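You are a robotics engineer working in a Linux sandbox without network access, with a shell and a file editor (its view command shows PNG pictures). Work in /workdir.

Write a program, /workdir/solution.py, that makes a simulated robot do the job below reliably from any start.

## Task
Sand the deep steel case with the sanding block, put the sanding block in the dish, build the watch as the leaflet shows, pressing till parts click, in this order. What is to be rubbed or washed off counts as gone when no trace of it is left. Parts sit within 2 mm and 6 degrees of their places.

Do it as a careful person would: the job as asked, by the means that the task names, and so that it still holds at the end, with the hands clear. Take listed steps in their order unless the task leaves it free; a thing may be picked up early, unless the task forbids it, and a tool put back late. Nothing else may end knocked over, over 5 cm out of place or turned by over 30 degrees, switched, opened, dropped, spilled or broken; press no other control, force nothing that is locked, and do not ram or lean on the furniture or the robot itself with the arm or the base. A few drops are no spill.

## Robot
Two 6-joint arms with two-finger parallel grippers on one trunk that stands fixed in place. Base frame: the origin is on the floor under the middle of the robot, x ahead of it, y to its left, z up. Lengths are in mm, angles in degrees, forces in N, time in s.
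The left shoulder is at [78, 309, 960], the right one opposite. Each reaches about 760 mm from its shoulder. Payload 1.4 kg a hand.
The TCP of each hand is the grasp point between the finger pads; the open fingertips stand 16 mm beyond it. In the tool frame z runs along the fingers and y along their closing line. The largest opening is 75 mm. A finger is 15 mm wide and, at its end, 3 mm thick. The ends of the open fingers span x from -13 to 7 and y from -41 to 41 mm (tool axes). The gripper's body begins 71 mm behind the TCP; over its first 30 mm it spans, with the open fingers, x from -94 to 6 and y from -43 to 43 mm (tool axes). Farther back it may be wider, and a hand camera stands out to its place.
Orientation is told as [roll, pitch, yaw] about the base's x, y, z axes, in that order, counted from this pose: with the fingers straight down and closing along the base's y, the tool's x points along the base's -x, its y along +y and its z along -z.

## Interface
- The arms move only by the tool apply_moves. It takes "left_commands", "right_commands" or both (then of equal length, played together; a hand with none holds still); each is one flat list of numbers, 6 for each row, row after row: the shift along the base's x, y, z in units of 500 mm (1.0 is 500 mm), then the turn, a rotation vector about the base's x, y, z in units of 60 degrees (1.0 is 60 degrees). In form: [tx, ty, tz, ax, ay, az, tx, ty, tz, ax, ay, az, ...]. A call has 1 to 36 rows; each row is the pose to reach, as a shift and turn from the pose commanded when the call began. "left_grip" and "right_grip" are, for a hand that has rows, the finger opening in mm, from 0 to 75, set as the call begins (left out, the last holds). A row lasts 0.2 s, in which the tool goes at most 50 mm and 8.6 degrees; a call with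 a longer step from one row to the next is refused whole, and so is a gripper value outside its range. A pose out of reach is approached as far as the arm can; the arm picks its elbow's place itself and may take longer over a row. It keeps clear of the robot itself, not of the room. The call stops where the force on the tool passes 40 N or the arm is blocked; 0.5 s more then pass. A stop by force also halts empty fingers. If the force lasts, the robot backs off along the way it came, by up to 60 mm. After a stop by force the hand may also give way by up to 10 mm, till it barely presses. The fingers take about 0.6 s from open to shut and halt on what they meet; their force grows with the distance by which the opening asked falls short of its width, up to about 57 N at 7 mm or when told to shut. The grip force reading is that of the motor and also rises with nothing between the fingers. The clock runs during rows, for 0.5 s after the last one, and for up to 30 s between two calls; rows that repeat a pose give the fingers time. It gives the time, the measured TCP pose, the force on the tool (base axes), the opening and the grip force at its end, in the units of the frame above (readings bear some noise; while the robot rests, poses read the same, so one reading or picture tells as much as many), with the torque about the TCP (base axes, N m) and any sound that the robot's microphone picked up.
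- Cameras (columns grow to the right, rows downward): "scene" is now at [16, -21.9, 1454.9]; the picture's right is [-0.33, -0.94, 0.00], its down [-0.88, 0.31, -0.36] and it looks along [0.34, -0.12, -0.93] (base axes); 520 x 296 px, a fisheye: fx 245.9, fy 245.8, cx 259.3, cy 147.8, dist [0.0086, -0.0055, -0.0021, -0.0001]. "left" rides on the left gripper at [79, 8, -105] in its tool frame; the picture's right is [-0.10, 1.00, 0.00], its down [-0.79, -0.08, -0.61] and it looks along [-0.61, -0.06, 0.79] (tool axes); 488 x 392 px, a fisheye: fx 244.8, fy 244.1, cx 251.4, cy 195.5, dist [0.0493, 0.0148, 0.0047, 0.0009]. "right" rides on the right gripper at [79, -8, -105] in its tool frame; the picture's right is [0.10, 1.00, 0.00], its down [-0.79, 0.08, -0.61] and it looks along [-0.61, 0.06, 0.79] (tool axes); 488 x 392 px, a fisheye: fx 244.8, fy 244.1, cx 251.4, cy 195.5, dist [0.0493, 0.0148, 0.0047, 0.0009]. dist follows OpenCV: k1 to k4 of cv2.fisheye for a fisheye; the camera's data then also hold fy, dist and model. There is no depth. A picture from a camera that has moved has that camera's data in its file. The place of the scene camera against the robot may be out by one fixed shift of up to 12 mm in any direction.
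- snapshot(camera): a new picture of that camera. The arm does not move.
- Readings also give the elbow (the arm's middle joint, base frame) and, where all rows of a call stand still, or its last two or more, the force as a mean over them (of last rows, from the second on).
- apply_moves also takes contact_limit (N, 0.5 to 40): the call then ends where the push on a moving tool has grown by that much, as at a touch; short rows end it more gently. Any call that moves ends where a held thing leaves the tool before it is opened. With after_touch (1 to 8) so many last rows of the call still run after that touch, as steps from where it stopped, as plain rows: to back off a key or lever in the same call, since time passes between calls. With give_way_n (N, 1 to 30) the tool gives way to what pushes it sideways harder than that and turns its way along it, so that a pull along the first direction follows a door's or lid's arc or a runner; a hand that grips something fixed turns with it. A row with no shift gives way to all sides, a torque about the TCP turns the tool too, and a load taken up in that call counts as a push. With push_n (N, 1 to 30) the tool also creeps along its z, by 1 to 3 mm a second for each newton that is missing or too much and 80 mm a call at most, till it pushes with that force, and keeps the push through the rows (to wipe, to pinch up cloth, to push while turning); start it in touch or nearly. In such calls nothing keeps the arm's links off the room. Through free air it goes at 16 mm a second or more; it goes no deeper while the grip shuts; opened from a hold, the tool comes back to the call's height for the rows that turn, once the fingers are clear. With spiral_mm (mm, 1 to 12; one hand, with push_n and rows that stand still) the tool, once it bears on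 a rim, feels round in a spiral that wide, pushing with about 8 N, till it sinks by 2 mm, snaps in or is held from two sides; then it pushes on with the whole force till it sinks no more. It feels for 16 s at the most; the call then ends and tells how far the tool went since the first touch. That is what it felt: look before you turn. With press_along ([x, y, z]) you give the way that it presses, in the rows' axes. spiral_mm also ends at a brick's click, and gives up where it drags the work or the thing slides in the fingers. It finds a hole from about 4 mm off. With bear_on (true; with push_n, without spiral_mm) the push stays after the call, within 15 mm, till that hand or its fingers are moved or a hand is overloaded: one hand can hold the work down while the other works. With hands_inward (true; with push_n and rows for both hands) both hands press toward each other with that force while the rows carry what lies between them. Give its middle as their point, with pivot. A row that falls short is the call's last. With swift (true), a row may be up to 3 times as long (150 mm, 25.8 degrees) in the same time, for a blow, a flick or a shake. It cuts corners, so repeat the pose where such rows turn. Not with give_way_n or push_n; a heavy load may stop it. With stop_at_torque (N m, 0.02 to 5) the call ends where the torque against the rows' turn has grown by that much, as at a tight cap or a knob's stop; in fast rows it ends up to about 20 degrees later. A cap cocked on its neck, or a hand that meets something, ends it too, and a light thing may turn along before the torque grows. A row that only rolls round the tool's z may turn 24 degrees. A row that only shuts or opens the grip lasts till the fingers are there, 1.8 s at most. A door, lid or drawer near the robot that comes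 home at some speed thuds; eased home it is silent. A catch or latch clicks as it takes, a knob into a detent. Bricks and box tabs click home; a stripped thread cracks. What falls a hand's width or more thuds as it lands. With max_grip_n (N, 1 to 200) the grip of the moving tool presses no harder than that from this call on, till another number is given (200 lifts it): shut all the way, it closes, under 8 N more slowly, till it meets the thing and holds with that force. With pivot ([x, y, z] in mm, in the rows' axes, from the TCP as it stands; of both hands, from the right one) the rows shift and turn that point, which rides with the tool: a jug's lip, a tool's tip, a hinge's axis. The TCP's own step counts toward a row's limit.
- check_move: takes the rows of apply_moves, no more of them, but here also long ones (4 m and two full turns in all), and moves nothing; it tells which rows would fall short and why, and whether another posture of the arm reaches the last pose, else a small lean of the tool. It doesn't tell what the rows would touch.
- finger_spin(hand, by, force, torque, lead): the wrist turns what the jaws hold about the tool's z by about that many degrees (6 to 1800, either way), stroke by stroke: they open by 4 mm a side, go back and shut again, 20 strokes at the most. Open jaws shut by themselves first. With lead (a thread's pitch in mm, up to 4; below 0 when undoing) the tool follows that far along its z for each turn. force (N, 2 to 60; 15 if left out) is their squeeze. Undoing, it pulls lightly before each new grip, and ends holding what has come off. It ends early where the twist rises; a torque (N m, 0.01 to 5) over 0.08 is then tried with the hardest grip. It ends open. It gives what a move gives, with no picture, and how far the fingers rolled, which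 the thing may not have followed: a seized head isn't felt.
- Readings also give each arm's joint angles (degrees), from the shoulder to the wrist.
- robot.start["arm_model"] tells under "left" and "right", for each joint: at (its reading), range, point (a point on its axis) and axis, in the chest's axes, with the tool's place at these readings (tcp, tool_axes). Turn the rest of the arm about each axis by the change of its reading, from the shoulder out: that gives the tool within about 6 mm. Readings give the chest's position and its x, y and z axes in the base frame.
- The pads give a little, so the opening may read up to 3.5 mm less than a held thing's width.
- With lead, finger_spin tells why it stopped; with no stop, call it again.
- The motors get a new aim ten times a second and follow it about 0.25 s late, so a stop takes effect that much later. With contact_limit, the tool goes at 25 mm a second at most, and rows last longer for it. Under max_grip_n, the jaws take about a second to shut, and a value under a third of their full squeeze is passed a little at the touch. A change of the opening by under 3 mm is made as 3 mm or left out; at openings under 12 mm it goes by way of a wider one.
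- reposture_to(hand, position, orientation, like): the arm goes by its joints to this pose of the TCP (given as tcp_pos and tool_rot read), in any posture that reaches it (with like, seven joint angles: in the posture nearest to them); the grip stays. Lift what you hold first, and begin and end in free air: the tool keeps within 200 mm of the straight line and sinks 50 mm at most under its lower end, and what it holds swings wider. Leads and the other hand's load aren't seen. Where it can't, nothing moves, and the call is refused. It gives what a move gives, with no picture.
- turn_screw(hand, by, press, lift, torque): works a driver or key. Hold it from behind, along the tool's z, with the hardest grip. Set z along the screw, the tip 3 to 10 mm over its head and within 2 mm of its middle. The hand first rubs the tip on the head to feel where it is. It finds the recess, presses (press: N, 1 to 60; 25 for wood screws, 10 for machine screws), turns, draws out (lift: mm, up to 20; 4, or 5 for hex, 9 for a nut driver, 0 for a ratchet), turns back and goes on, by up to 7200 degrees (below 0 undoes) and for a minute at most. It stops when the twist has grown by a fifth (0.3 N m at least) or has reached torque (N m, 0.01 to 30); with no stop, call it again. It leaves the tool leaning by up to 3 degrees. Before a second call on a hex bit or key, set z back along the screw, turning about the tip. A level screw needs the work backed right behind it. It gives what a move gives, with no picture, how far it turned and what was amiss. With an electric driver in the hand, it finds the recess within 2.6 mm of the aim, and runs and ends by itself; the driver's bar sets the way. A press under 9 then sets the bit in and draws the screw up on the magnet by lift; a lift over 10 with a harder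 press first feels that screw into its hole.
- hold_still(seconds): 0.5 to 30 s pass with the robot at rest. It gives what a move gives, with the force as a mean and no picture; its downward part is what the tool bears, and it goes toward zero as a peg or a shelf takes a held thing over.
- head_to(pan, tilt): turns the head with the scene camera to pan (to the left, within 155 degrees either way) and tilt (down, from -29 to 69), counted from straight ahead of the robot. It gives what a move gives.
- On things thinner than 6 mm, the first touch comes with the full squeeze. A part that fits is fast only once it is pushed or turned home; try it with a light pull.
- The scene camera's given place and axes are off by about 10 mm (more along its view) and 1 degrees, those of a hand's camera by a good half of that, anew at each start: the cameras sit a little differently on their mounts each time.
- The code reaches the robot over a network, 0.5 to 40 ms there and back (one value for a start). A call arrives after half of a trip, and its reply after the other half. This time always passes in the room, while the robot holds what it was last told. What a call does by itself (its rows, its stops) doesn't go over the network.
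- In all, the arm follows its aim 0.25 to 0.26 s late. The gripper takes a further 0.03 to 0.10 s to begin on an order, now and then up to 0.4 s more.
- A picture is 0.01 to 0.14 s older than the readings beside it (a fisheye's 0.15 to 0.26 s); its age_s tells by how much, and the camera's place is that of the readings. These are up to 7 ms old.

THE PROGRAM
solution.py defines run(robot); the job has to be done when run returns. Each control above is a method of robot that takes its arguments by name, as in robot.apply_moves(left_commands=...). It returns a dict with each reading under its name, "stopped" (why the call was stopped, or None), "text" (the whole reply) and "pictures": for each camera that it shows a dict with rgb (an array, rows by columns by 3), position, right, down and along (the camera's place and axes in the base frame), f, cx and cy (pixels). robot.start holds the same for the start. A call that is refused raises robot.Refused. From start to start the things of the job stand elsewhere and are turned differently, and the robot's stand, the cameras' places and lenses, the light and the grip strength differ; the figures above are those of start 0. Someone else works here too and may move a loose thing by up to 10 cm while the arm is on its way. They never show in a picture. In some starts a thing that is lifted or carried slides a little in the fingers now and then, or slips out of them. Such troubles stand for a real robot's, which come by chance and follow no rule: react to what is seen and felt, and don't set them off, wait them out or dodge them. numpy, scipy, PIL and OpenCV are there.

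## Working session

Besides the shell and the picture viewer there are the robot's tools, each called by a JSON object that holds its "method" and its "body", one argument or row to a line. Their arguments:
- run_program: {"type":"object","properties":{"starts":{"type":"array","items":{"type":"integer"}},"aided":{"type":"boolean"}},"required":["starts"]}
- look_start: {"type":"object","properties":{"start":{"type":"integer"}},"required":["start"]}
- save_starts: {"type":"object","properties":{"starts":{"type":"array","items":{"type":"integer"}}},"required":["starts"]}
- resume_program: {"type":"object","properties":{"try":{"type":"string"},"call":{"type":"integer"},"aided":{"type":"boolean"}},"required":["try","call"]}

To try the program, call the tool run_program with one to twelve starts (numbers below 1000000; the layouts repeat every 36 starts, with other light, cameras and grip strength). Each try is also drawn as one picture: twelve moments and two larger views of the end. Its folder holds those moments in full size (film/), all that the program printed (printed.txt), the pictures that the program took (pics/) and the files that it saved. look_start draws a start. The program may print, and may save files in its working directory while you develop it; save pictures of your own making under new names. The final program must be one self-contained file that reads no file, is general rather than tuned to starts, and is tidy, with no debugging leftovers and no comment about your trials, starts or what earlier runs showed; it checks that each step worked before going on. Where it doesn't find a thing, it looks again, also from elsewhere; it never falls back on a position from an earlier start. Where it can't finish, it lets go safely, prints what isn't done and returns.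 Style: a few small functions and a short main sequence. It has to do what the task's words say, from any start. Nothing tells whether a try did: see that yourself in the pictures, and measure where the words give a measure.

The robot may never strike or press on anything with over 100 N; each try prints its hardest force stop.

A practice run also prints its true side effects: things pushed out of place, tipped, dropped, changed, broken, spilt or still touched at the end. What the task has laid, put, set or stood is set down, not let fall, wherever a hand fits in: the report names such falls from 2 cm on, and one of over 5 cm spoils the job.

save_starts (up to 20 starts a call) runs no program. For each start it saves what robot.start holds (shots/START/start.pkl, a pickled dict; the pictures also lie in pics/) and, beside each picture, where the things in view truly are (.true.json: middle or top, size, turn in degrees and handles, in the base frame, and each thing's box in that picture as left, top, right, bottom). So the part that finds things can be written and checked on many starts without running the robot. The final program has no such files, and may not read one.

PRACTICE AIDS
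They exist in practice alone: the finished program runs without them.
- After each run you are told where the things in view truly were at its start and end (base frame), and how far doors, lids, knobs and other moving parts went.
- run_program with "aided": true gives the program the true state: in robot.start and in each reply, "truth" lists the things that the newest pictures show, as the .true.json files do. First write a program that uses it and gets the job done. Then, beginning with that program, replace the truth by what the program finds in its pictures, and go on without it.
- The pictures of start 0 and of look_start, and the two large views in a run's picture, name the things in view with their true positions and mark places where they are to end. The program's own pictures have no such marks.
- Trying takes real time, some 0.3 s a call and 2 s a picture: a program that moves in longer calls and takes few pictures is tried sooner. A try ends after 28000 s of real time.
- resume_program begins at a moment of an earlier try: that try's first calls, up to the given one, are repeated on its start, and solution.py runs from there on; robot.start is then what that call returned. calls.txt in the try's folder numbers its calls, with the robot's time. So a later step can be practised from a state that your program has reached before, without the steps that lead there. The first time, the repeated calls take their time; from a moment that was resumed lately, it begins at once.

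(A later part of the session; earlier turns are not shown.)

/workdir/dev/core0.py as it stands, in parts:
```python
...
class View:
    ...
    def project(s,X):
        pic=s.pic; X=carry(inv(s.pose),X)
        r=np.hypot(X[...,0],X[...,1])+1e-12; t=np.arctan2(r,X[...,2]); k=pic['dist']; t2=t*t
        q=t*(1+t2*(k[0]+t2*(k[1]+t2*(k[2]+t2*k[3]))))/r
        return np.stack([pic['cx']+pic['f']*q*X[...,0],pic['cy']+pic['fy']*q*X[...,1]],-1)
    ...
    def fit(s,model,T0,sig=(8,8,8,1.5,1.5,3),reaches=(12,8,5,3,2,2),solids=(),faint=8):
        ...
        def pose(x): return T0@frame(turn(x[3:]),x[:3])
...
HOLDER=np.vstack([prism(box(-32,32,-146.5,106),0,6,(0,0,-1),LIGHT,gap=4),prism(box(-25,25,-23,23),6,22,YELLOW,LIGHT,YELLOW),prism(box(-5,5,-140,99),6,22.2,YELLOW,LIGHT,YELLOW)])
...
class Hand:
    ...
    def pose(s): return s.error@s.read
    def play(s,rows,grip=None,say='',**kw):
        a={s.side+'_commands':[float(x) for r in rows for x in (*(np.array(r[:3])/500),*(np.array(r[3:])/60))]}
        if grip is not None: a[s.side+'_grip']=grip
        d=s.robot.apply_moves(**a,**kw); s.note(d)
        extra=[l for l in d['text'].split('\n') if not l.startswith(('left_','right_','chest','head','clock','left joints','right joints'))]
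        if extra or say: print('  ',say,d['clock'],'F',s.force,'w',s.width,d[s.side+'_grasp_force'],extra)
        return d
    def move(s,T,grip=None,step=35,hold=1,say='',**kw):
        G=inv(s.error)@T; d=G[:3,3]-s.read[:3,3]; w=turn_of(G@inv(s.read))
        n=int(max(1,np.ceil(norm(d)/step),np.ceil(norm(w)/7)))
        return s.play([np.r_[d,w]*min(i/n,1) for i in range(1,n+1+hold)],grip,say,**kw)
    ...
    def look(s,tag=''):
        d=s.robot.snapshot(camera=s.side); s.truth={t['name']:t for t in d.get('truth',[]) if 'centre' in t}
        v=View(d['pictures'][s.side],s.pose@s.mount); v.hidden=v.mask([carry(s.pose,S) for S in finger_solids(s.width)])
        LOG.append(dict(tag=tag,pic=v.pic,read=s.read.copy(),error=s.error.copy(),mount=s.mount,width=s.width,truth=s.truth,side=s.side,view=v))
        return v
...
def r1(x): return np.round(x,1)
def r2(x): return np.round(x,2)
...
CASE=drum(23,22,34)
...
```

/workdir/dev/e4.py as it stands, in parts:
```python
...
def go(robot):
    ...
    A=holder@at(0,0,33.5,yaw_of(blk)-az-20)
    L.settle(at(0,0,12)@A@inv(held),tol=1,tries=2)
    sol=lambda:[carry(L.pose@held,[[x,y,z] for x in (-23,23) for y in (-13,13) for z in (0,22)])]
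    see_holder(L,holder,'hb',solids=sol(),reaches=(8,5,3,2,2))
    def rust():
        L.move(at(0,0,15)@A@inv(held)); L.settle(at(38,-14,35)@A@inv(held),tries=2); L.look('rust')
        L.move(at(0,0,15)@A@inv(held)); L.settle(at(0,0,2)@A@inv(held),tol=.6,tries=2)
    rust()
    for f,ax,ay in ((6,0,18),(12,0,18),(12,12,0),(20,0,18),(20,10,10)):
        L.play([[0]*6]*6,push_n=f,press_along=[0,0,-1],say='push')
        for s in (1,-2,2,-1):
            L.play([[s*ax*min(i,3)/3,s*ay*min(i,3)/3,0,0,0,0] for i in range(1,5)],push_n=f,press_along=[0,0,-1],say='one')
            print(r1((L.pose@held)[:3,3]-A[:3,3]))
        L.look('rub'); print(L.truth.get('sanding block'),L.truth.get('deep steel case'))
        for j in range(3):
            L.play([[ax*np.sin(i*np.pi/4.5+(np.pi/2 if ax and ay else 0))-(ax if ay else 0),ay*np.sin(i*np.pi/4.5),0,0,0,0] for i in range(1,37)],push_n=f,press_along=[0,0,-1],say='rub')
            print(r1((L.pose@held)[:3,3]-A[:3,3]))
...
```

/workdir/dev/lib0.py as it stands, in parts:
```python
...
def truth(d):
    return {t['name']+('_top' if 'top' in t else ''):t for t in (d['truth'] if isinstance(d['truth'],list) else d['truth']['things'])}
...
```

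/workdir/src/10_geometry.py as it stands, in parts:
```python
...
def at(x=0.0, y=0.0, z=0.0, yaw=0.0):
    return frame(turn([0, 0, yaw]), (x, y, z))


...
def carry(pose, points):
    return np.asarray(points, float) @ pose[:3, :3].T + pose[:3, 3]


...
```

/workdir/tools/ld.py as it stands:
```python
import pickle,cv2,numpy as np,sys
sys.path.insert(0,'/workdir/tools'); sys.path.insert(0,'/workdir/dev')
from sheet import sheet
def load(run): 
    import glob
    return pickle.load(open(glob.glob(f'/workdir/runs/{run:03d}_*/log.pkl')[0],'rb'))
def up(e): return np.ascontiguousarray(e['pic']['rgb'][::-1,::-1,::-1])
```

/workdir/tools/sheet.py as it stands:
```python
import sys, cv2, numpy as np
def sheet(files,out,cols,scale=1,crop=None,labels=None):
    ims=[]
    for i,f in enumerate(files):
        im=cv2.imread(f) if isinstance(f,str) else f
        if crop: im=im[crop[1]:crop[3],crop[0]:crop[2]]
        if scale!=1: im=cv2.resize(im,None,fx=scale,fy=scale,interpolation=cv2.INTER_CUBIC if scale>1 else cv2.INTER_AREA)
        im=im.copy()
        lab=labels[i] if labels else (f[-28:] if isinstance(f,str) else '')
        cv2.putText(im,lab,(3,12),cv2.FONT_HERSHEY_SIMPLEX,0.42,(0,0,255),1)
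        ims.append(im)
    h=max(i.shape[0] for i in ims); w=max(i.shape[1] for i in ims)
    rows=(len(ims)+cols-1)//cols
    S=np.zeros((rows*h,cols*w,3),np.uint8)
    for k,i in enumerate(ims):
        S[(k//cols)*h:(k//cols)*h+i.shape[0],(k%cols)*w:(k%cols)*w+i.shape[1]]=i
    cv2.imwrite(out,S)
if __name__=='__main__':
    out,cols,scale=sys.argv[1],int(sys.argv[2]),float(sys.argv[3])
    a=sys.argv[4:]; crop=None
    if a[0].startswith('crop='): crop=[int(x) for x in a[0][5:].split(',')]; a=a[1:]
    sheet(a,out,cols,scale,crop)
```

View /workdir/v/a.png

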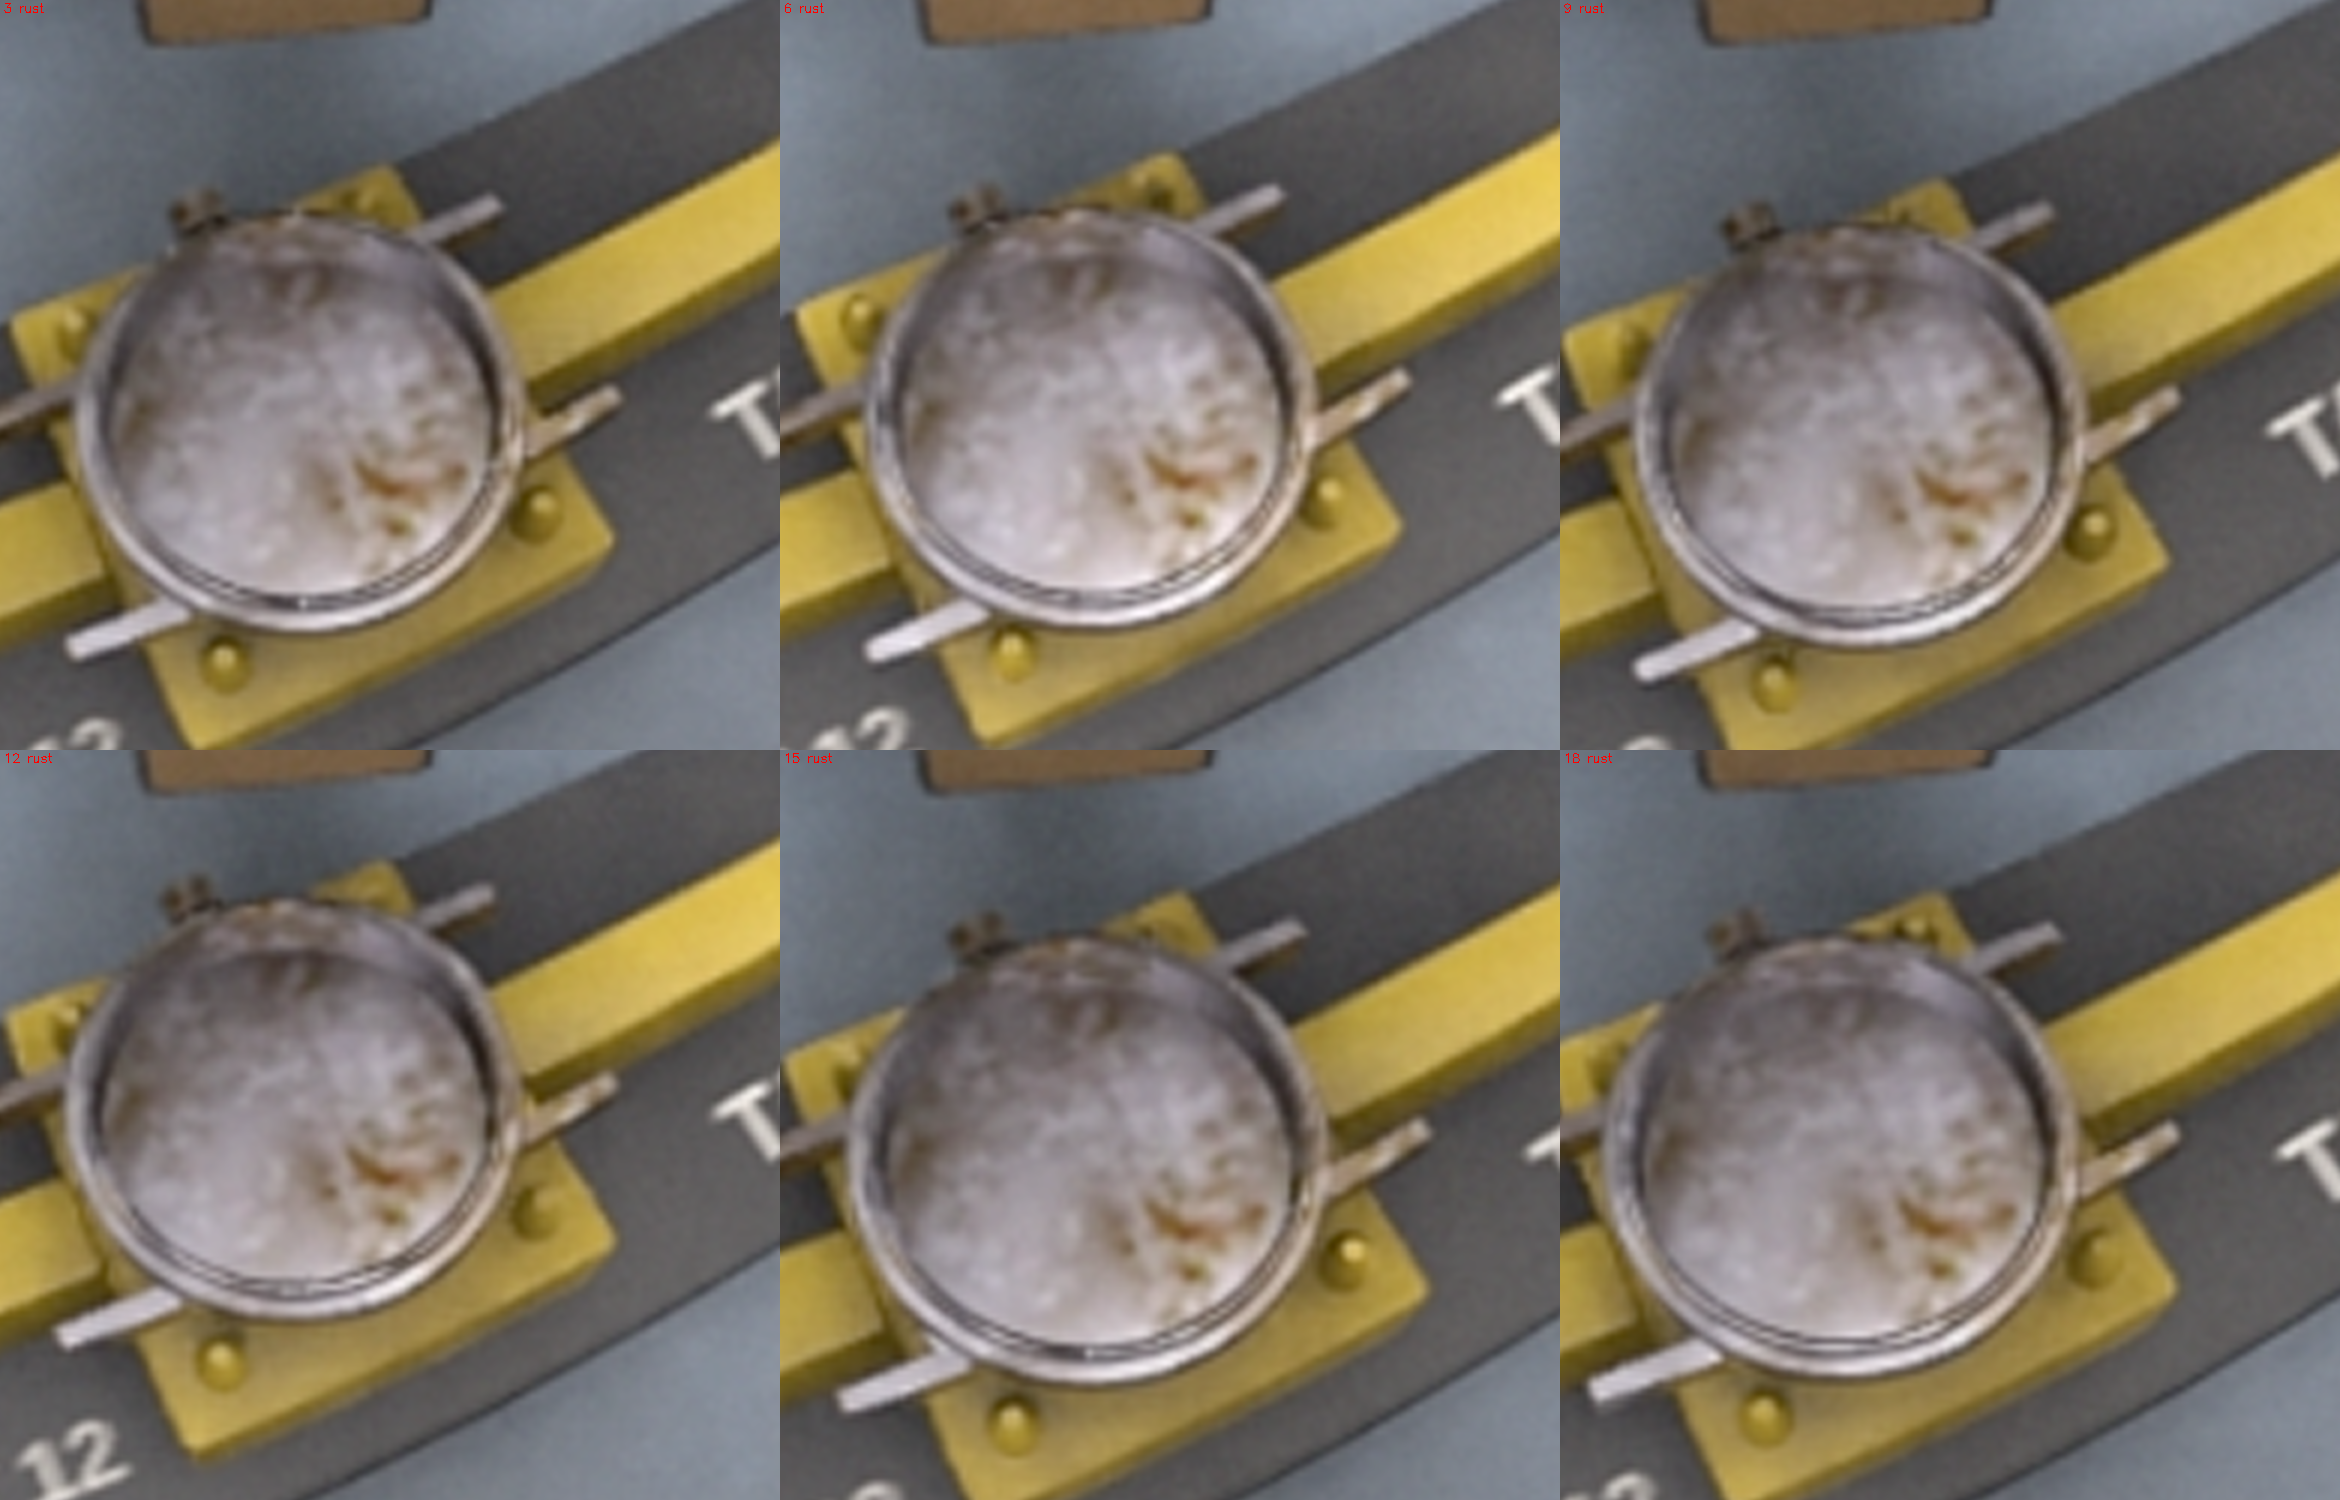

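```bash
cd /workdir; python3 - <<'E'
s=open('dev/e4.py').read()
i=s.index("    for f,ax,ay in")
s=s[:i]+'''    def off(): return (L.pose@held)[:3,3]-A[:3,3]
    u=A[:3,0]; w=A[:3,1]
    for f,d,amp,lag in ((2,u,12,8),(4,u,12,12),(4,w,12,12),(8,u,12,18),(8,w,12,18),(14,u,12,24)):
        L.play([[0]*6]*6,push_n=f,press_along=[0,0,-1],say='push')
        for s in (1,-1,1,-1):
            dd=s*(amp+lag)*d-off(); dd[2]=0
            L.play([[*dd*min(i,3)/3,0,0,0] for i in range(1,6)],push_n=f,press_along=[0,0,-1],say='one')
            print(r1(off()),r1(off()@d))
        L.look('rub'); print(L.truth.get('sanding block'),L.truth.get('deep steel case'))
        for j in range(4):
            o=off(); o[2]=0
            L.play([[*((amp+lag)*d*np.sin(i*np.pi/4.5)-o),0,0,0] for i in range(1,37)],push_n=f,press_along=[0,0,-1],say='rub')
            print(r1(off()))
        rust()
    L.move(at(0,0,15)@A@inv(held))
'''
open('dev/e5.py','w').write(s)
E
cat src/10_geometry.py dev/core0.py dev/e5.py > solution.py
```

```text
(no output)
```

{"method": "run_program", "body": {
  "starts": [24],
  "aided": true
}}

```text
start 24: the program ran to its end; ended at 297 s after 126 calls; force stops 0; side effects: ww block is still touched; picture: runs/007_start24/film.png
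truly, at the start (base frame, mm): sanding block middle [349.0, 115.0, 751.0], turned -127.0 degrees; deep steel case middle [472.0, 100.0, 768.0], turned -90.0 degrees; dish top [480.0, -125.0, 744.0], turned -90.0 degrees; movement ring middle [416.0, 302.0, 759.0], turned -120.0 degrees; dial movement middle [381.0, 241.0, 760.0], turned 170.0 degrees; domed watch glass middle [367.0, 330.0, 759.0], turned -120.0 degrees; fluted bezel middle [332.0, 269.0, 760.0], turned -120.0 degrees; buckle strap middle [321.0, -181.0, 742.0], turned 14.0 degrees; tail strap middle [347.0, -25.0, 759.0], turned -92.0 degrees; strap rest middle [325.0, -25.0, 748.0], turned -92.0 degrees; watch parts board middle [374.0, 285.0, 749.0], turned -120.0 degrees; dish middle [480.0, -125.0, 747.0], turned -90.0 degrees; watch leaflet middle [655.0, 77.0, 873.0], turned -94.0 degrees; red tin middle [390.0, -345.0, 752.0], turned -80.0 degrees
truly, at the end (base frame, mm): sanding block middle [469.0, 103.0, 792.0], turned 160.0 degrees; deep steel case middle [472.0, 101.0, 768.0], turned -89.0 degrees; dish top [480.0, -125.0, 744.0], turned -90.0 degrees; movement ring middle [416.0, 302.0, 759.0], turned -120.0 degrees; dial movement middle [381.0, 241.0, 760.0], turned 170.0 degrees; domed watch glass middle [367.0, 330.0, 759.0], turned -120.0 degrees; fluted bezel middle [332.0, 269.0, 760.0], turned -120.0 degrees; buckle strap middle [321.0, -181.0, 742.0], turned 14.0 degrees; tail strap middle [347.0, -25.0, 759.0], turned -92.0 degrees; watch leaflet middle [655.0, 77.0, 873.0], turned -94.0 degrees; strap rest middle [325.0, -25.0, 748.0], turned -92.0 degrees; watch parts board middle [374.0, 285.0, 749.0], turned -120.0 degrees; dish middle [480.0, -125.0, 747.0],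 turned -90.0 degrees; red tin middle [390.0, -345.0, 752.0], turned -80.0 degrees; parcel box left front ear middle [369.0, -442.0, 741.0], turned to -0.0 degrees (shut 90.0, open 0.0); parcel box left side middle [461.0, -442.0, 741.0], turned to 0.0 degrees (shut 90.0, open 0.0)
truly, parts that move: parcel box left front ear turns from 90 (shut) to 0 (open) degrees: -0 at the start, -0 to -0 on the way, -0 at the end; parcel box left side turns from 90 (shut) to 0 (open) degrees: 0 at the start, 0 to 0 on the way, 0 at the end; parcel box inner wall turns from 90 (shut) to 0 (open) degrees: 0 at the start, 0 to 0 on the way, 0 at the end; parcel box wall top turns from 90 (shut) to 0 (open) degrees: -0 at the start, -0 to -0 on the way, -0 at the end
5 52.9 []
[ 0.7 -1.5  3.5] -1.2
   one 165.3 F [-4.2  0.3 10.4] w 24.5 53.0 []
[ 2.3 -0.9  1.8] -2.5
   one 166.8 F [ 2.5 -1.3 10.5] w 24.5 52.5 []
[ 1.1 -1.6  3.6] -1.5
   one 168.3 F [-3.   1.   9.7] w 24.5 53.0 []
[ 2.4 -0.1  1.4] -2.3
{'name': 'sanding block', 'centre': [474.0, 100.0, 785.0], 'size': [44.0, 25.0, 22.0], 'yaw': 160.0, 'tilt': 2, 'foot_top_z': [773.0, 797.0]} {'name': 'deep steel case', 'centre': [472.0, 101.0, 768.0], 'size': [59.0, 49.0, 12.0], 'yaw': -88.0, 'tilt': 0, 'foot_top_z': [762.0, 774.0]}
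   rub 176.0 F [ 3.3 -2.3 10.4] w 24.5 53.3 []
[12.4 -5.3  1.2]
   rub 183.8 F [ 3.1 -2.1 10.4] w 24.5 53.2 []
[ 5.4 -2.8  0.4]
   rub 191.5 F [ 3.2 -0.7 10.3] w 24.5 52.8 []
[ 5.5 -2.5  0.3]
   rub 199.2 F [ 3.9 -2.5  9.5] w 24.1 52.7 []
[ 5.  -3.4  0. ]
   push 207.3 F [-1.   1.3  7.7] w 24.1 53.9 []
   one 208.8 F [-1.9  3.6  7.5] w 24.1 53.3 []
[ -1.4 -17.8   0.9] 17.2
   one 210.3 F [-0.9 -3.2  9.9] w 24.5 53.1 []
[ 2.7 -9.2  1.5] 7.7
   one 211.8 F [-0.1  0.3  9.6] w 24.1 53.0 []
[  1.  -12.1   1.5] 11.0
   one 213.4 F [-1.6 -3.6  8.4] w 24.5 53.1 []
[ 6.8 -0.1  1.8] -2.2
{'name': 'sanding block', 'centre': [477.0, 98.0, 785.0], 'size': [44.0, 25.0, 22.0], 'yaw': 159.0, 'tilt': 7, 'foot_top_z': [772.0, 799.0]} {'name': 'deep steel case', 'centre': [473.0, 100.0, 768.0], 'size': [59.0, 49.0, 12.0], 'yaw': -88.0, 'tilt': 0, 'foot_top_z': [762.0, 774.0]}
   rub 221.1 F [ 1.  -3.6 10.2] w 24.1 52.7 []
[10.4  3.1  2. ]
   rub 228.8 F [-3.5 -1.3 11.2] w 24.1 53.6 []
[8.8 2.  1.3]
   rub 236.5 F [ 0.5 -1.7  9.7] w 24.1 53.0 []
[5.4 0.5 0.7]
   rub 244.2 F [ 0.5 -1.2 10.6] w 24.1 52.6 []
[5.4 0.7 0.3]
   push 252.2 F [ 1.4 -1.2  9. ] w 24.1 53.0 []
   one 253.8 F [ 2.2  0.1 14.1] w 24.1 53.2 []
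[-2.  -0.6  2.5] 1.7
   one 255.3 F [-6.   2.4 14.6] w 24.1 52.7 []
[1.  0.5 0.2] -0.8
   one 256.8 F [ 1.9  0.4 15.8] w 24.1 53.5 []
[-0.5 -1.1  2.2] 0.1
   one 258.3 F [-4.7  2.5 14.3] w 24.1 52.7 []
[1.3 0.4 0.3] -1.0
{'name': 'sanding block', 'centre': [472.0, 101.0, 785.0], 'size': [44.0, 25.0, 22.0], 'yaw': 160.0, 'tilt': 1, 'foot_top_z': [773.0, 796.0]} {'name': 'deep steel case', 'centre': [473.0, 101.0, 768.0], 'size': [59.0, 49.0, 12.0], 'yaw': -89.0, 'tilt': 1, 'foot_top_z': [762.0, 774.0]}
   rub 266.0 F [ 2.3 -1.6 15.3] w 24.1 52.4 []
[19.4 -8.3  0.6]
   rub 273.8 F [ 2.8 -1.  15.5] w 24.1 52.6 []
[17.6 -8.3  0.7]
   rub 281.5 F [ 1.6 -1.2 14.3] w 24.1 53.0 []
[ 7.5 -3.9 -0.9]
   rub 289.2 F [ 1.8 -1.4 14.3] w 24.1 52.8 []
[ 6.1 -2.4 -1.3]
```

```bash
cd /workdir; head -72 runs/007_start24/printed.txt | cut -c1-140; python3 tools/show.py 7 4 4 n190,250,320,375 rust
```

```text
left mount [-0.55  1.73 -7.74] [ 0.15 -0.25  0.03] 0.98
right mount [-3.42 -1.95  1.84] [0.02 0.14 0.13] 0.95
  holder [-1.25 -2.76 -3.25] [-1.33  1.06 -1.24] 0.76
[-2.05 -3.86  1.09] 0.578125
   grip 15.7 F [-0.4  0.3 -0.3] w 24.5 53.2 []
  holder [ 2.01  3.41 -0.8 ] [-0.08 -0.32 -0.09] 0.82
   push 28.4 F [-3.2  1.4  3. ] w 24.5 53.2 []
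   one 29.9 F [ 4.6 -2.3  7. ] w 24.5 53.4 []
[-1.1 -0.8  3.4] 0.7
   one 31.4 F [-2.1  1.9  5.6] w 24.5 52.6 []
[0.5 0.1 2.1] -0.5
   one 32.9 F [ 1.5 -1.4  5.4] w 24.5 52.8 []
[-0.7 -0.1  3.3] 0.6
   one 34.4 F [1.4 0.1 4. ] w 24.5 53.3 []
[0.8 0.  2.4] -0.7
{'name': 'sanding block', 'centre': [472.0, 100.0, 785.0], 'size': [44.0, 25.0, 22.0], 'yaw': 161.0, 'tilt': 0, 'foot_top_z': [773.0, 796.0]
   rub 42.1 F [ 6.7 -2.8  4.4] w 24.5 53.1 []
[11.9 -4.   2.9]
   rub 49.9 F [ 5.9 -2.4  4.9] w 24.5 52.8 []
[ 4.9 -3.6  2.1]
   rub 57.6 F [ 5.6 -2.7  5.4] w 24.5 53.3 []
[ 5.1 -2.3  1.9]
   rub 65.3 F [ 6.1 -4.8  3.9] w 24.5 53.1 []
[ 4.7 -2.   1.9]
   push 72.9 F [-2.5  1.   4.7] w 24.1 53.0 []
   one 74.4 F [ 1.7 -0.4  6.5] w 24.1 52.8 []
[-0.8 -0.5  3.5] 0.6
   one 75.9 F [-1.4  0.6  6.3] w 24.1 53.1 []
[0.4 0.3 2. ] -0.3
   one 77.5 F [ 3.  -0.3  6.5] w 24.1 53.4 []
[-0.9 -0.2  3.5] 0.8
   one 79.0 F [-1.4  0.4  5.9] w 24.1 52.8 []
[0.7 0.3 2.1] -0.6
{'name': 'sanding block', 'centre': [472.0, 101.0, 785.0], 'size': [44.0, 25.0, 22.0], 'yaw': 160.0, 'tilt': 0, 'foot_top_z': [773.0, 796.0]
   rub 86.7 F [ 5.2 -2.8  6.8] w 24.1 53.1 []
[11.9 -6.1  2.3]
   rub 94.4 F [ 2.8 -2.4  6.6] w 24.1 53.0 []
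[ 5.2 -2.5  1.5]
   rub 102.1 F [ 6.  -2.   5.8] w 24.1 53.2 []
[ 4.6 -3.9  1.7]
   rub 109.8 F [ 4.2 -1.6  6.1] w 24.1 53.2 []
[ 4.8 -2.1  1.4]
   push 117.5 F [0.3 0.1 4.5] w 24.1 52.8 []
   one 119.0 F [0.9 1.4 5.2] w 24.1 53.3 []
[ -4.  -15.3   2. ] 15.7
   one 120.5 F [ 0.5 -4.2  6. ] w 24.5 53.8 []
[ 3.4 -2.7  2.1] 1.4
   one 122.0 F [ 0.9 -0.5  6.3] w 24.1 53.3 []
[ 1.7 -6.   2.3] 5.1
   one 123.5 F [ 0.1 -4.2  5.9] w 24.5 52.8 []
[ 3.8 -1.7  2.6] 0.3
{'name': 'sanding block', 'centre': [474.0, 97.0, 785.0], 'size': [44.0, 25.0, 22.0], 'yaw': 160.0, 'tilt': 5, 'foot_top_z': [772.0, 798.0]}
   rub 131.3 F [-4.1 -1.1  6.4] w 24.5 53.4 []
[4.7 0.1 2.2]
   rub 139.0 F [ 1.6 -2.1  7.8] w 24.5 52.8 []
[ 4.9 -0.1  2.5]
   rub 146.7 F [ 0.8 -0.8  6.3] w 24.5 53.5 []
[ 4.5 -0.3  2.4]
   rub 154.4 F [-0.1 -1.4  7.2] w 24.5 52.8 []
[ 3.8 -0.6  2.7]
   push 162.2 F [-0.6 -0.2  7.4] w 24.5 52.8 []
   one 163.8 F [-0.3  0.4  7.7] w 24.5 52.9 []
[ 0.7 -1.5  3.5] -1.2
   one 165.3 F [-4.2  0.3 10.4] w 24.5 53.0 []
[ 2.3 -0.9  1.8] -2.5
   one 166.8 F [ 2.5 -1.3 10.5] w 24.5 52.5 []
[ 1.1 -1.6  3.6] -1.5
   one 168.3 F [-3.   1.   9.7] w 24.5 53.0 []
[ 2.4 -0.1  1.4] -2.3
{'name': 'sanding block', 'centre': [474.0, 100.0, 785.0], 'size': [44.0, 25.0, 22.0], 'yaw': 160.0, 'tilt': 2, 'foot_top_z': [773.0, 797.0]
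   rub 176.0 F [ 3.3 -2.3 10.4] w 24.5 53.3 []
[12.4 -5.3  1.2]
```

View /workdir/v/a.png

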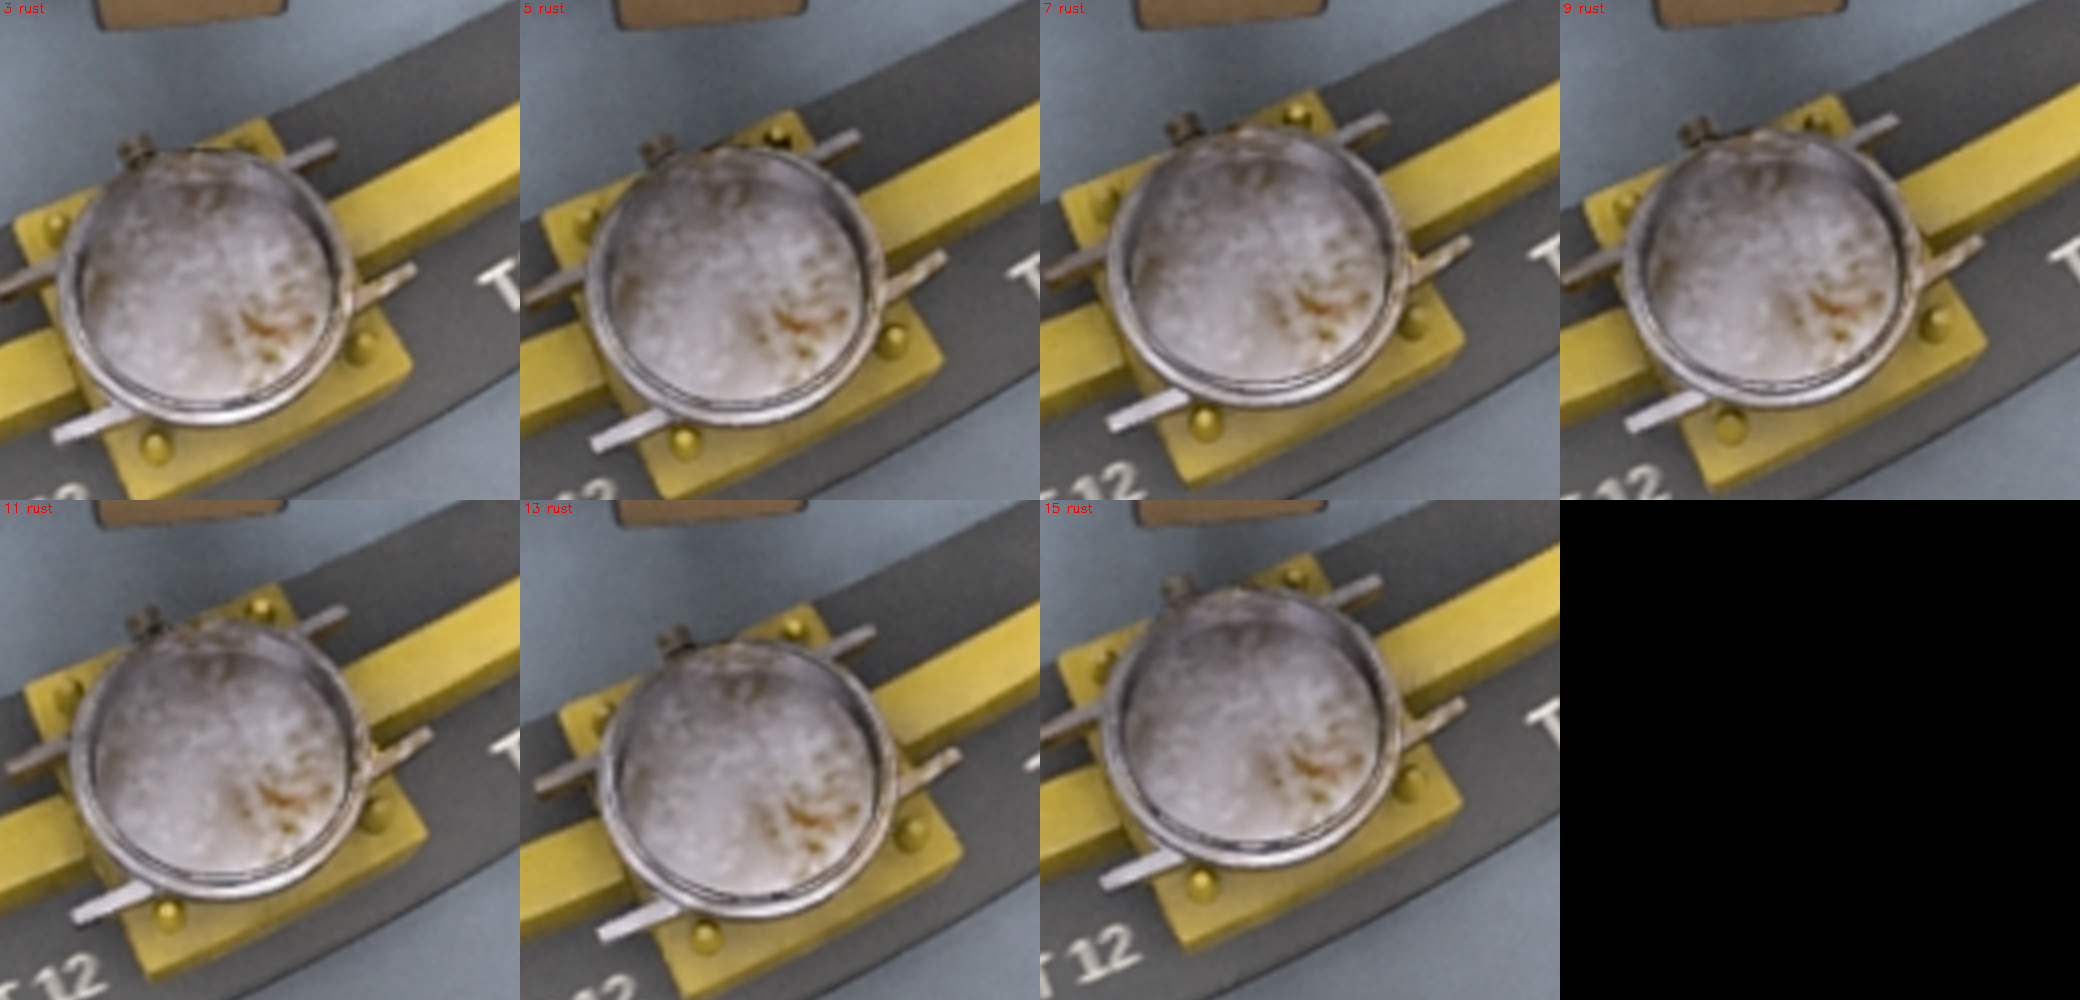

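```bash
cd /workdir; ls runs/003_start1 runs/003_start1/pics | head -50; ls v
```

```text
runs/003_start1:
calls.txt
film
film.png
pics
printed.txt
solution.py

runs/003_start1/pics:
000_left.json
000_left.png
000_right.json
000_right.png
000_scene.json
000_scene.png
003_right.json
003_right.png
006_right.json
006_right.png
008_right.json
008_right.png
010_right.json
010_right.png
012_right.json
012_right.png
015_right.json
015_right.png
017_right.json
017_right.png
019_right.json
019_right.png
021_right.json
021_right.png
025_right.json
025_right.png
027_right.json
027_right.png
029_right.json
029_right.png
031_right.json
031_right.png
034_right.json
034_right.png
036_right.json
036_right.png
038_right.json
038_right.png
043_left.json
043_left.png
a.png
b.png
```

View /workdir/runs/007_start24/film.png

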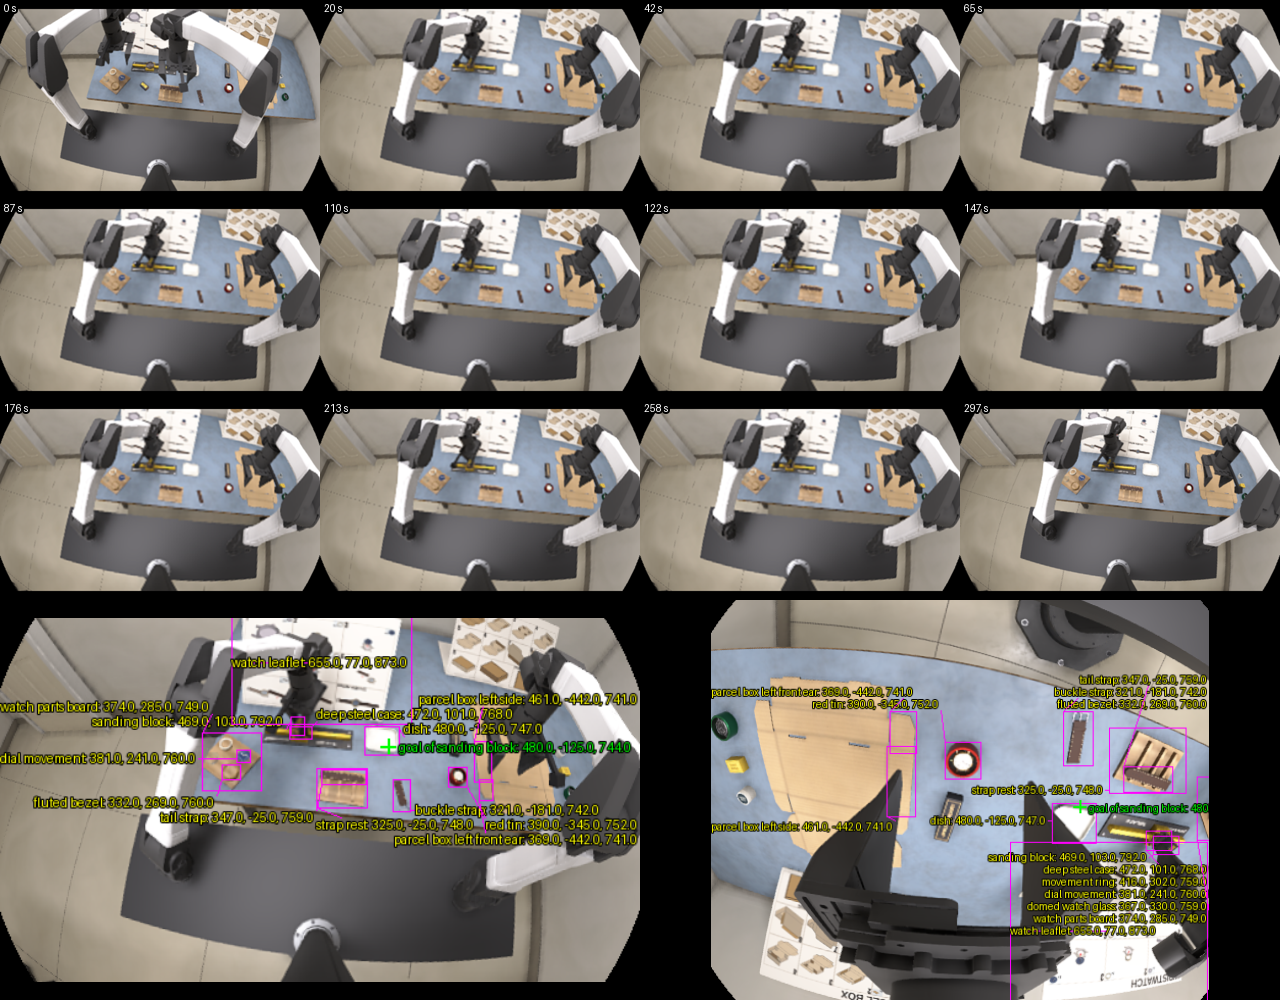

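```bash
cd /workdir; python3 - <<'E'
import sys,cv2,glob; sys.path.insert(0,'tools')
from sheet import sheet
fs=sorted(glob.glob('runs/003_start1/pics/*_right.png'))[1:]
ims=[cv2.imread(f)[::-1,::-1].copy() for f in fs]
sheet(ims,'v/a.png',4,1,labels=[f[-13:-4] for f in fs])
E
```

```text
(no output)
```

View /workdir/v/a.png

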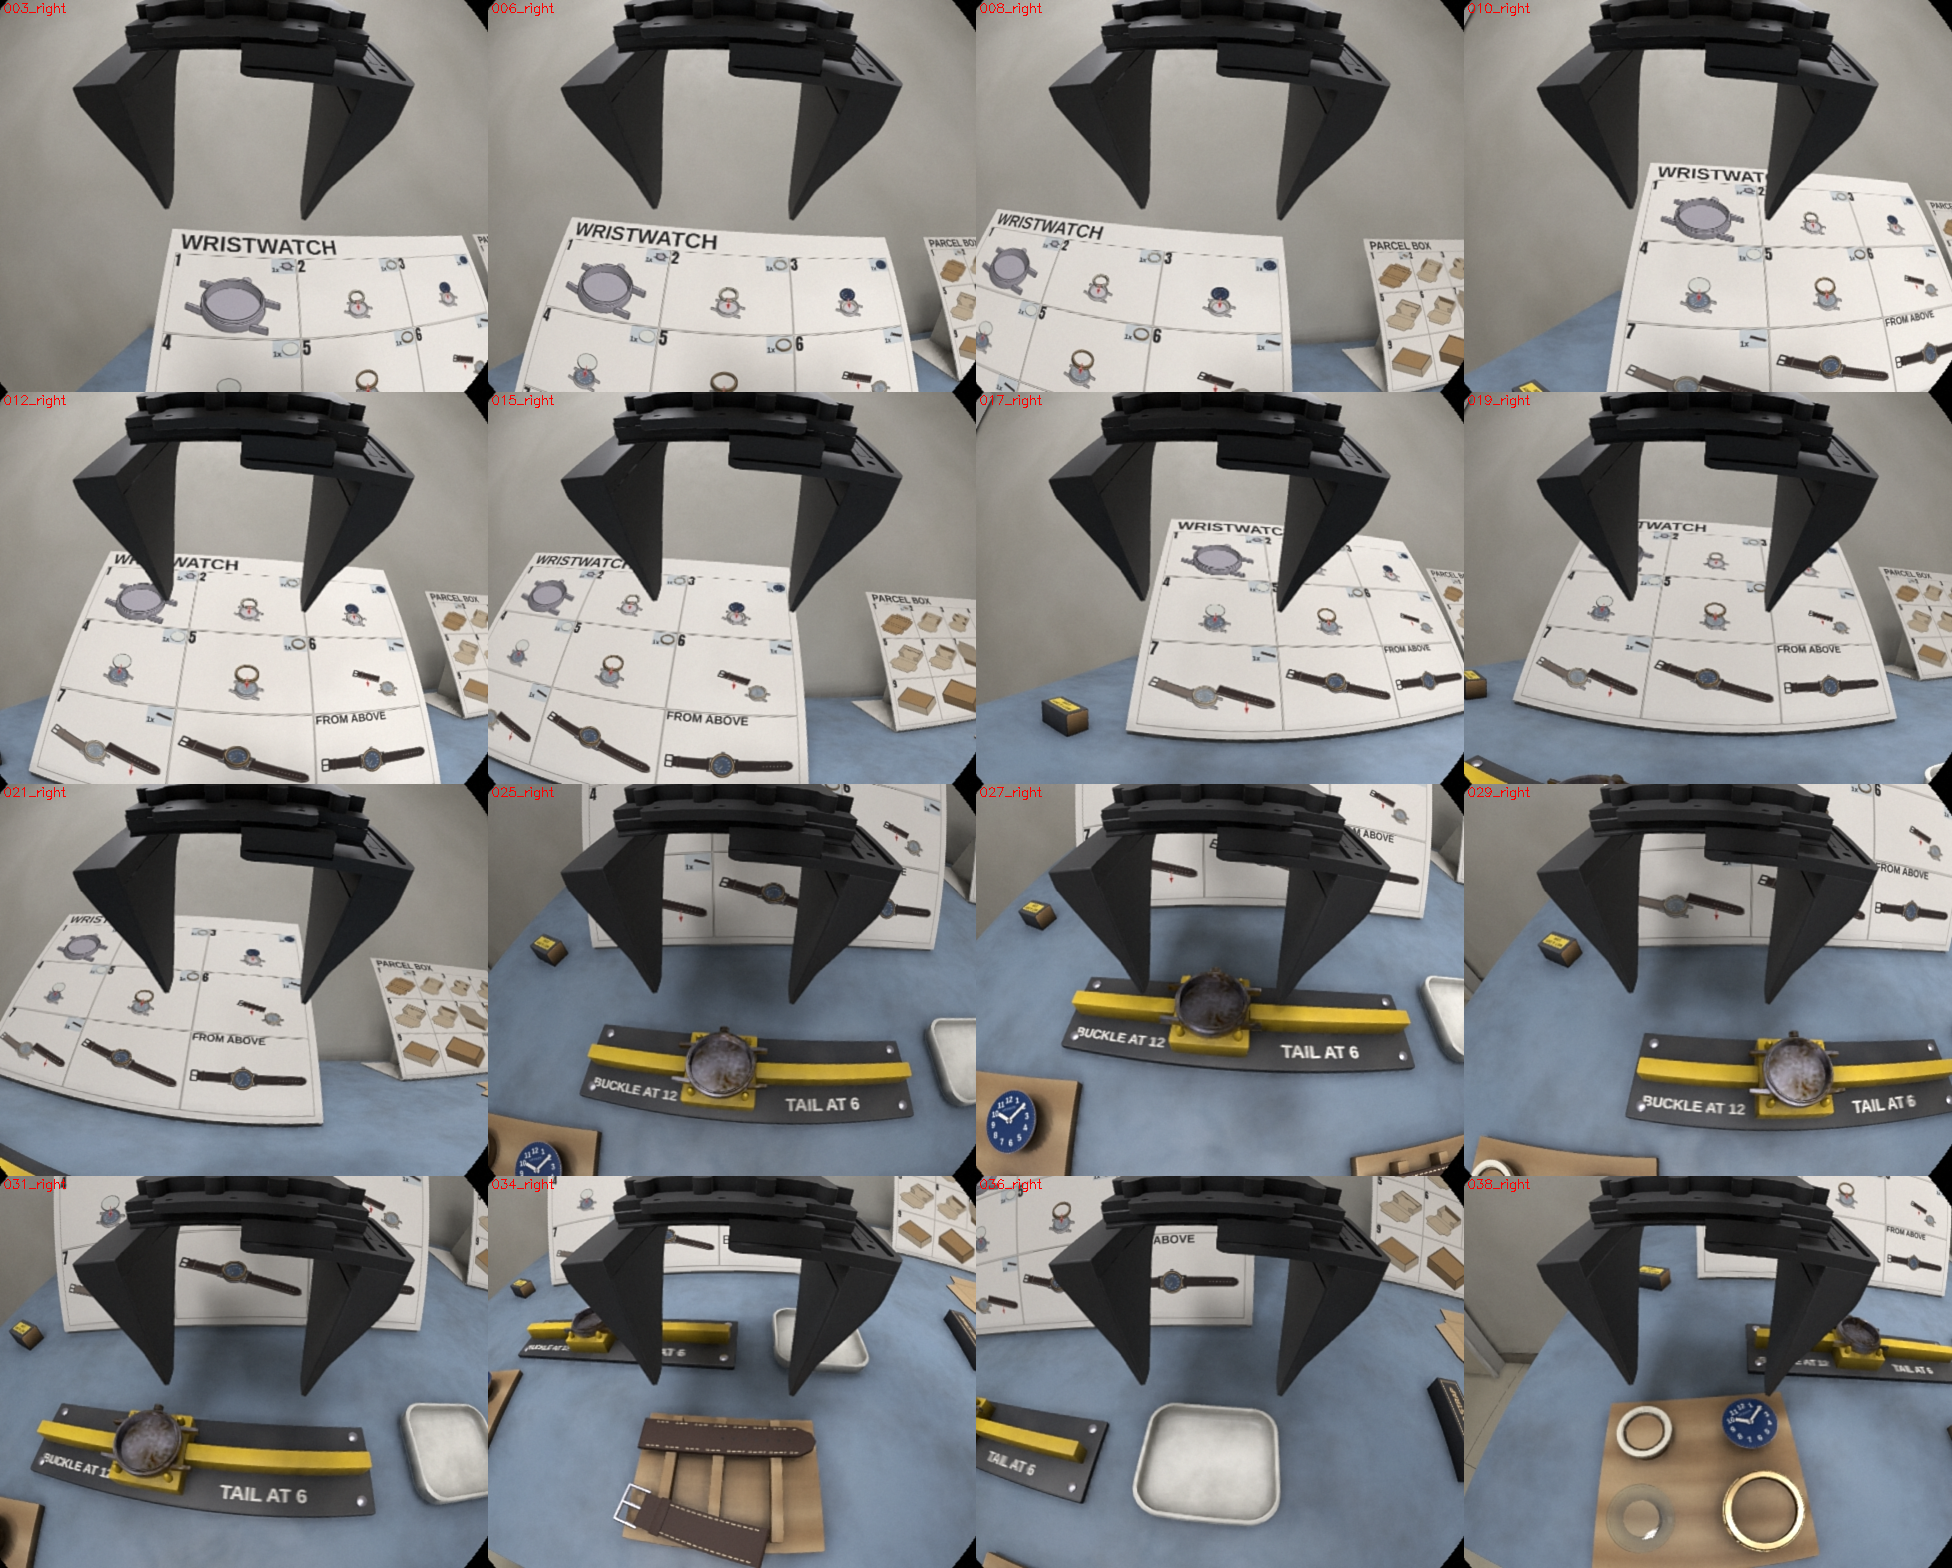

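```bash
cd /workdir; cat > tools/env.py <<'E'
import sys; sys.path.insert(0,'/workdir/tools')
from ld import *
exec(open('/workdir/src/10_geometry.py').read()); exec(open('/workdir/dev/core0.py').read())
E
python3 - <<'E'
exec(open('/workdir/tools/env.py').read())
ims=[]
for run in (5,6,7):
  for e in load(run):
    if e['tag']!='rust': continue
    v=View(e['pic'],e['error']@e['read']@e['mount'])
    h=at(472,100,740); T,q=v.fit(HOLDER,h,solids=[CASE],reaches=(12,8,5,3,2,2))
    g=np.mgrid[30:-30:-.2,30:-30:-.2].transpose(1,2,0); P=carry(T,np.dstack([g,np.full(g.shape[:2],24.)]))
    uv=v.project(P).astype(np.float32); im=cv2.remap(v.rgb,uv[...,0],uv[...,1],cv2.INTER_CUBIC)
    m=norm(g,axis=2)<15; x=im[m]; c=(x[:,0]-x[:,2])/(x[:,0]+x[:,2])
    print(run,r2(q),r1(x.mean(0)),np.round(np.percentile(c,[5,50,80,95,99]),3))
    ims.append(np.clip(im[...,::-1]*1.3,0,255).astype(np.uint8))
sheet(ims,'v/a.png',6,1)
E
```

```text
5 0.84 [117.7 106.9 106.2] [-0.002  0.035  0.089  0.193  0.361]
5 0.87 [111.2 100.8 100.3] [-0.001  0.035  0.091  0.196  0.367]
5 0.85 [125.5 113.9 113.2] [-0.     0.036  0.089  0.191  0.353]
5 0.87 [119.1 108.1 107.6] [-0.     0.036  0.087  0.189  0.36 ]
6 0.75 [126.2 114.7 114.5] [-0.002  0.034  0.083  0.181  0.371]
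6 0.75 [143.7 130.9 130.8] [-0.001  0.033  0.081  0.174  0.355]
6 0.72 [129.  117.6 117.6] [-0.003  0.033  0.08   0.178  0.366]
6 0.74 [126.4 114.5 114.1] [-0.001  0.034  0.088  0.195  0.383]
6 0.73 [128.4 116.6 116.1] [-0.001  0.034  0.086  0.193  0.383]
6 0.75 [126.  114.5 114.3] [-0.003  0.031  0.084  0.187  0.383]
7 0.73 [134.5 122.3 122.2] [-0.001  0.033  0.083  0.18   0.369]
7 0.73 [123.5 112.4 112.3] [-0.002  0.033  0.083  0.177  0.365]
7 0.75 [120.1 109.1 109.1] [-0.002  0.035  0.083  0.178  0.363]
7 0.74 [123.1 111.7 111.2] [-0.001  0.035  0.088  0.189  0.387]
7 0.75 [128.1 116.7 117.2] [-0.001  0.028  0.077  0.169  0.348]
7 0.74 [131.2 119.4 119.3] [-0.001  0.029  0.082  0.18   0.368]
7 0.75 [121.1 110.2 110.9] [-0.003  0.026  0.074  0.173  0.353]
```

```bash
cd /workdir; python3 - <<'E'
exec(open('/workdir/tools/env.py').read())
L=load(4)
ims=[]
for i in range(7,25):
    e=L[i]; im=up(e); 
    t=e['truth']; t=t['deep steel case'] if isinstance(t,dict) else [x for x in t if x['name']=='deep steel case'][0]
    if 'box' not in t: continue
    l,tp,r,b=t['box']; H,W=im.shape[:2]; cx,cy=W-(l+r)//2,H-(tp+b)//2; s=max(r-l,b-tp)//2+4
    c=cv2.getRectSubPix(im,(2*s,2*s),(cx,cy)); c=cv2.resize(c,(480,480),interpolation=cv2.INTER_CUBIC)
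    ims.append(np.clip(255*(c/255.)**.7,0,255).astype(np.uint8)); print(i,s)
sheet(ims[:12],'v/a.png',4,1)
E
```

```text
Traceback (most recent call last):
  File "<stdin>", line 11, in <module>
  File "/workdir/tools/sheet.py", line 12, in sheet
    h=max(i.shape[0] for i in ims); w=max(i.shape[1] for i in ims)
ValueError: max() iterable argument is empty
```

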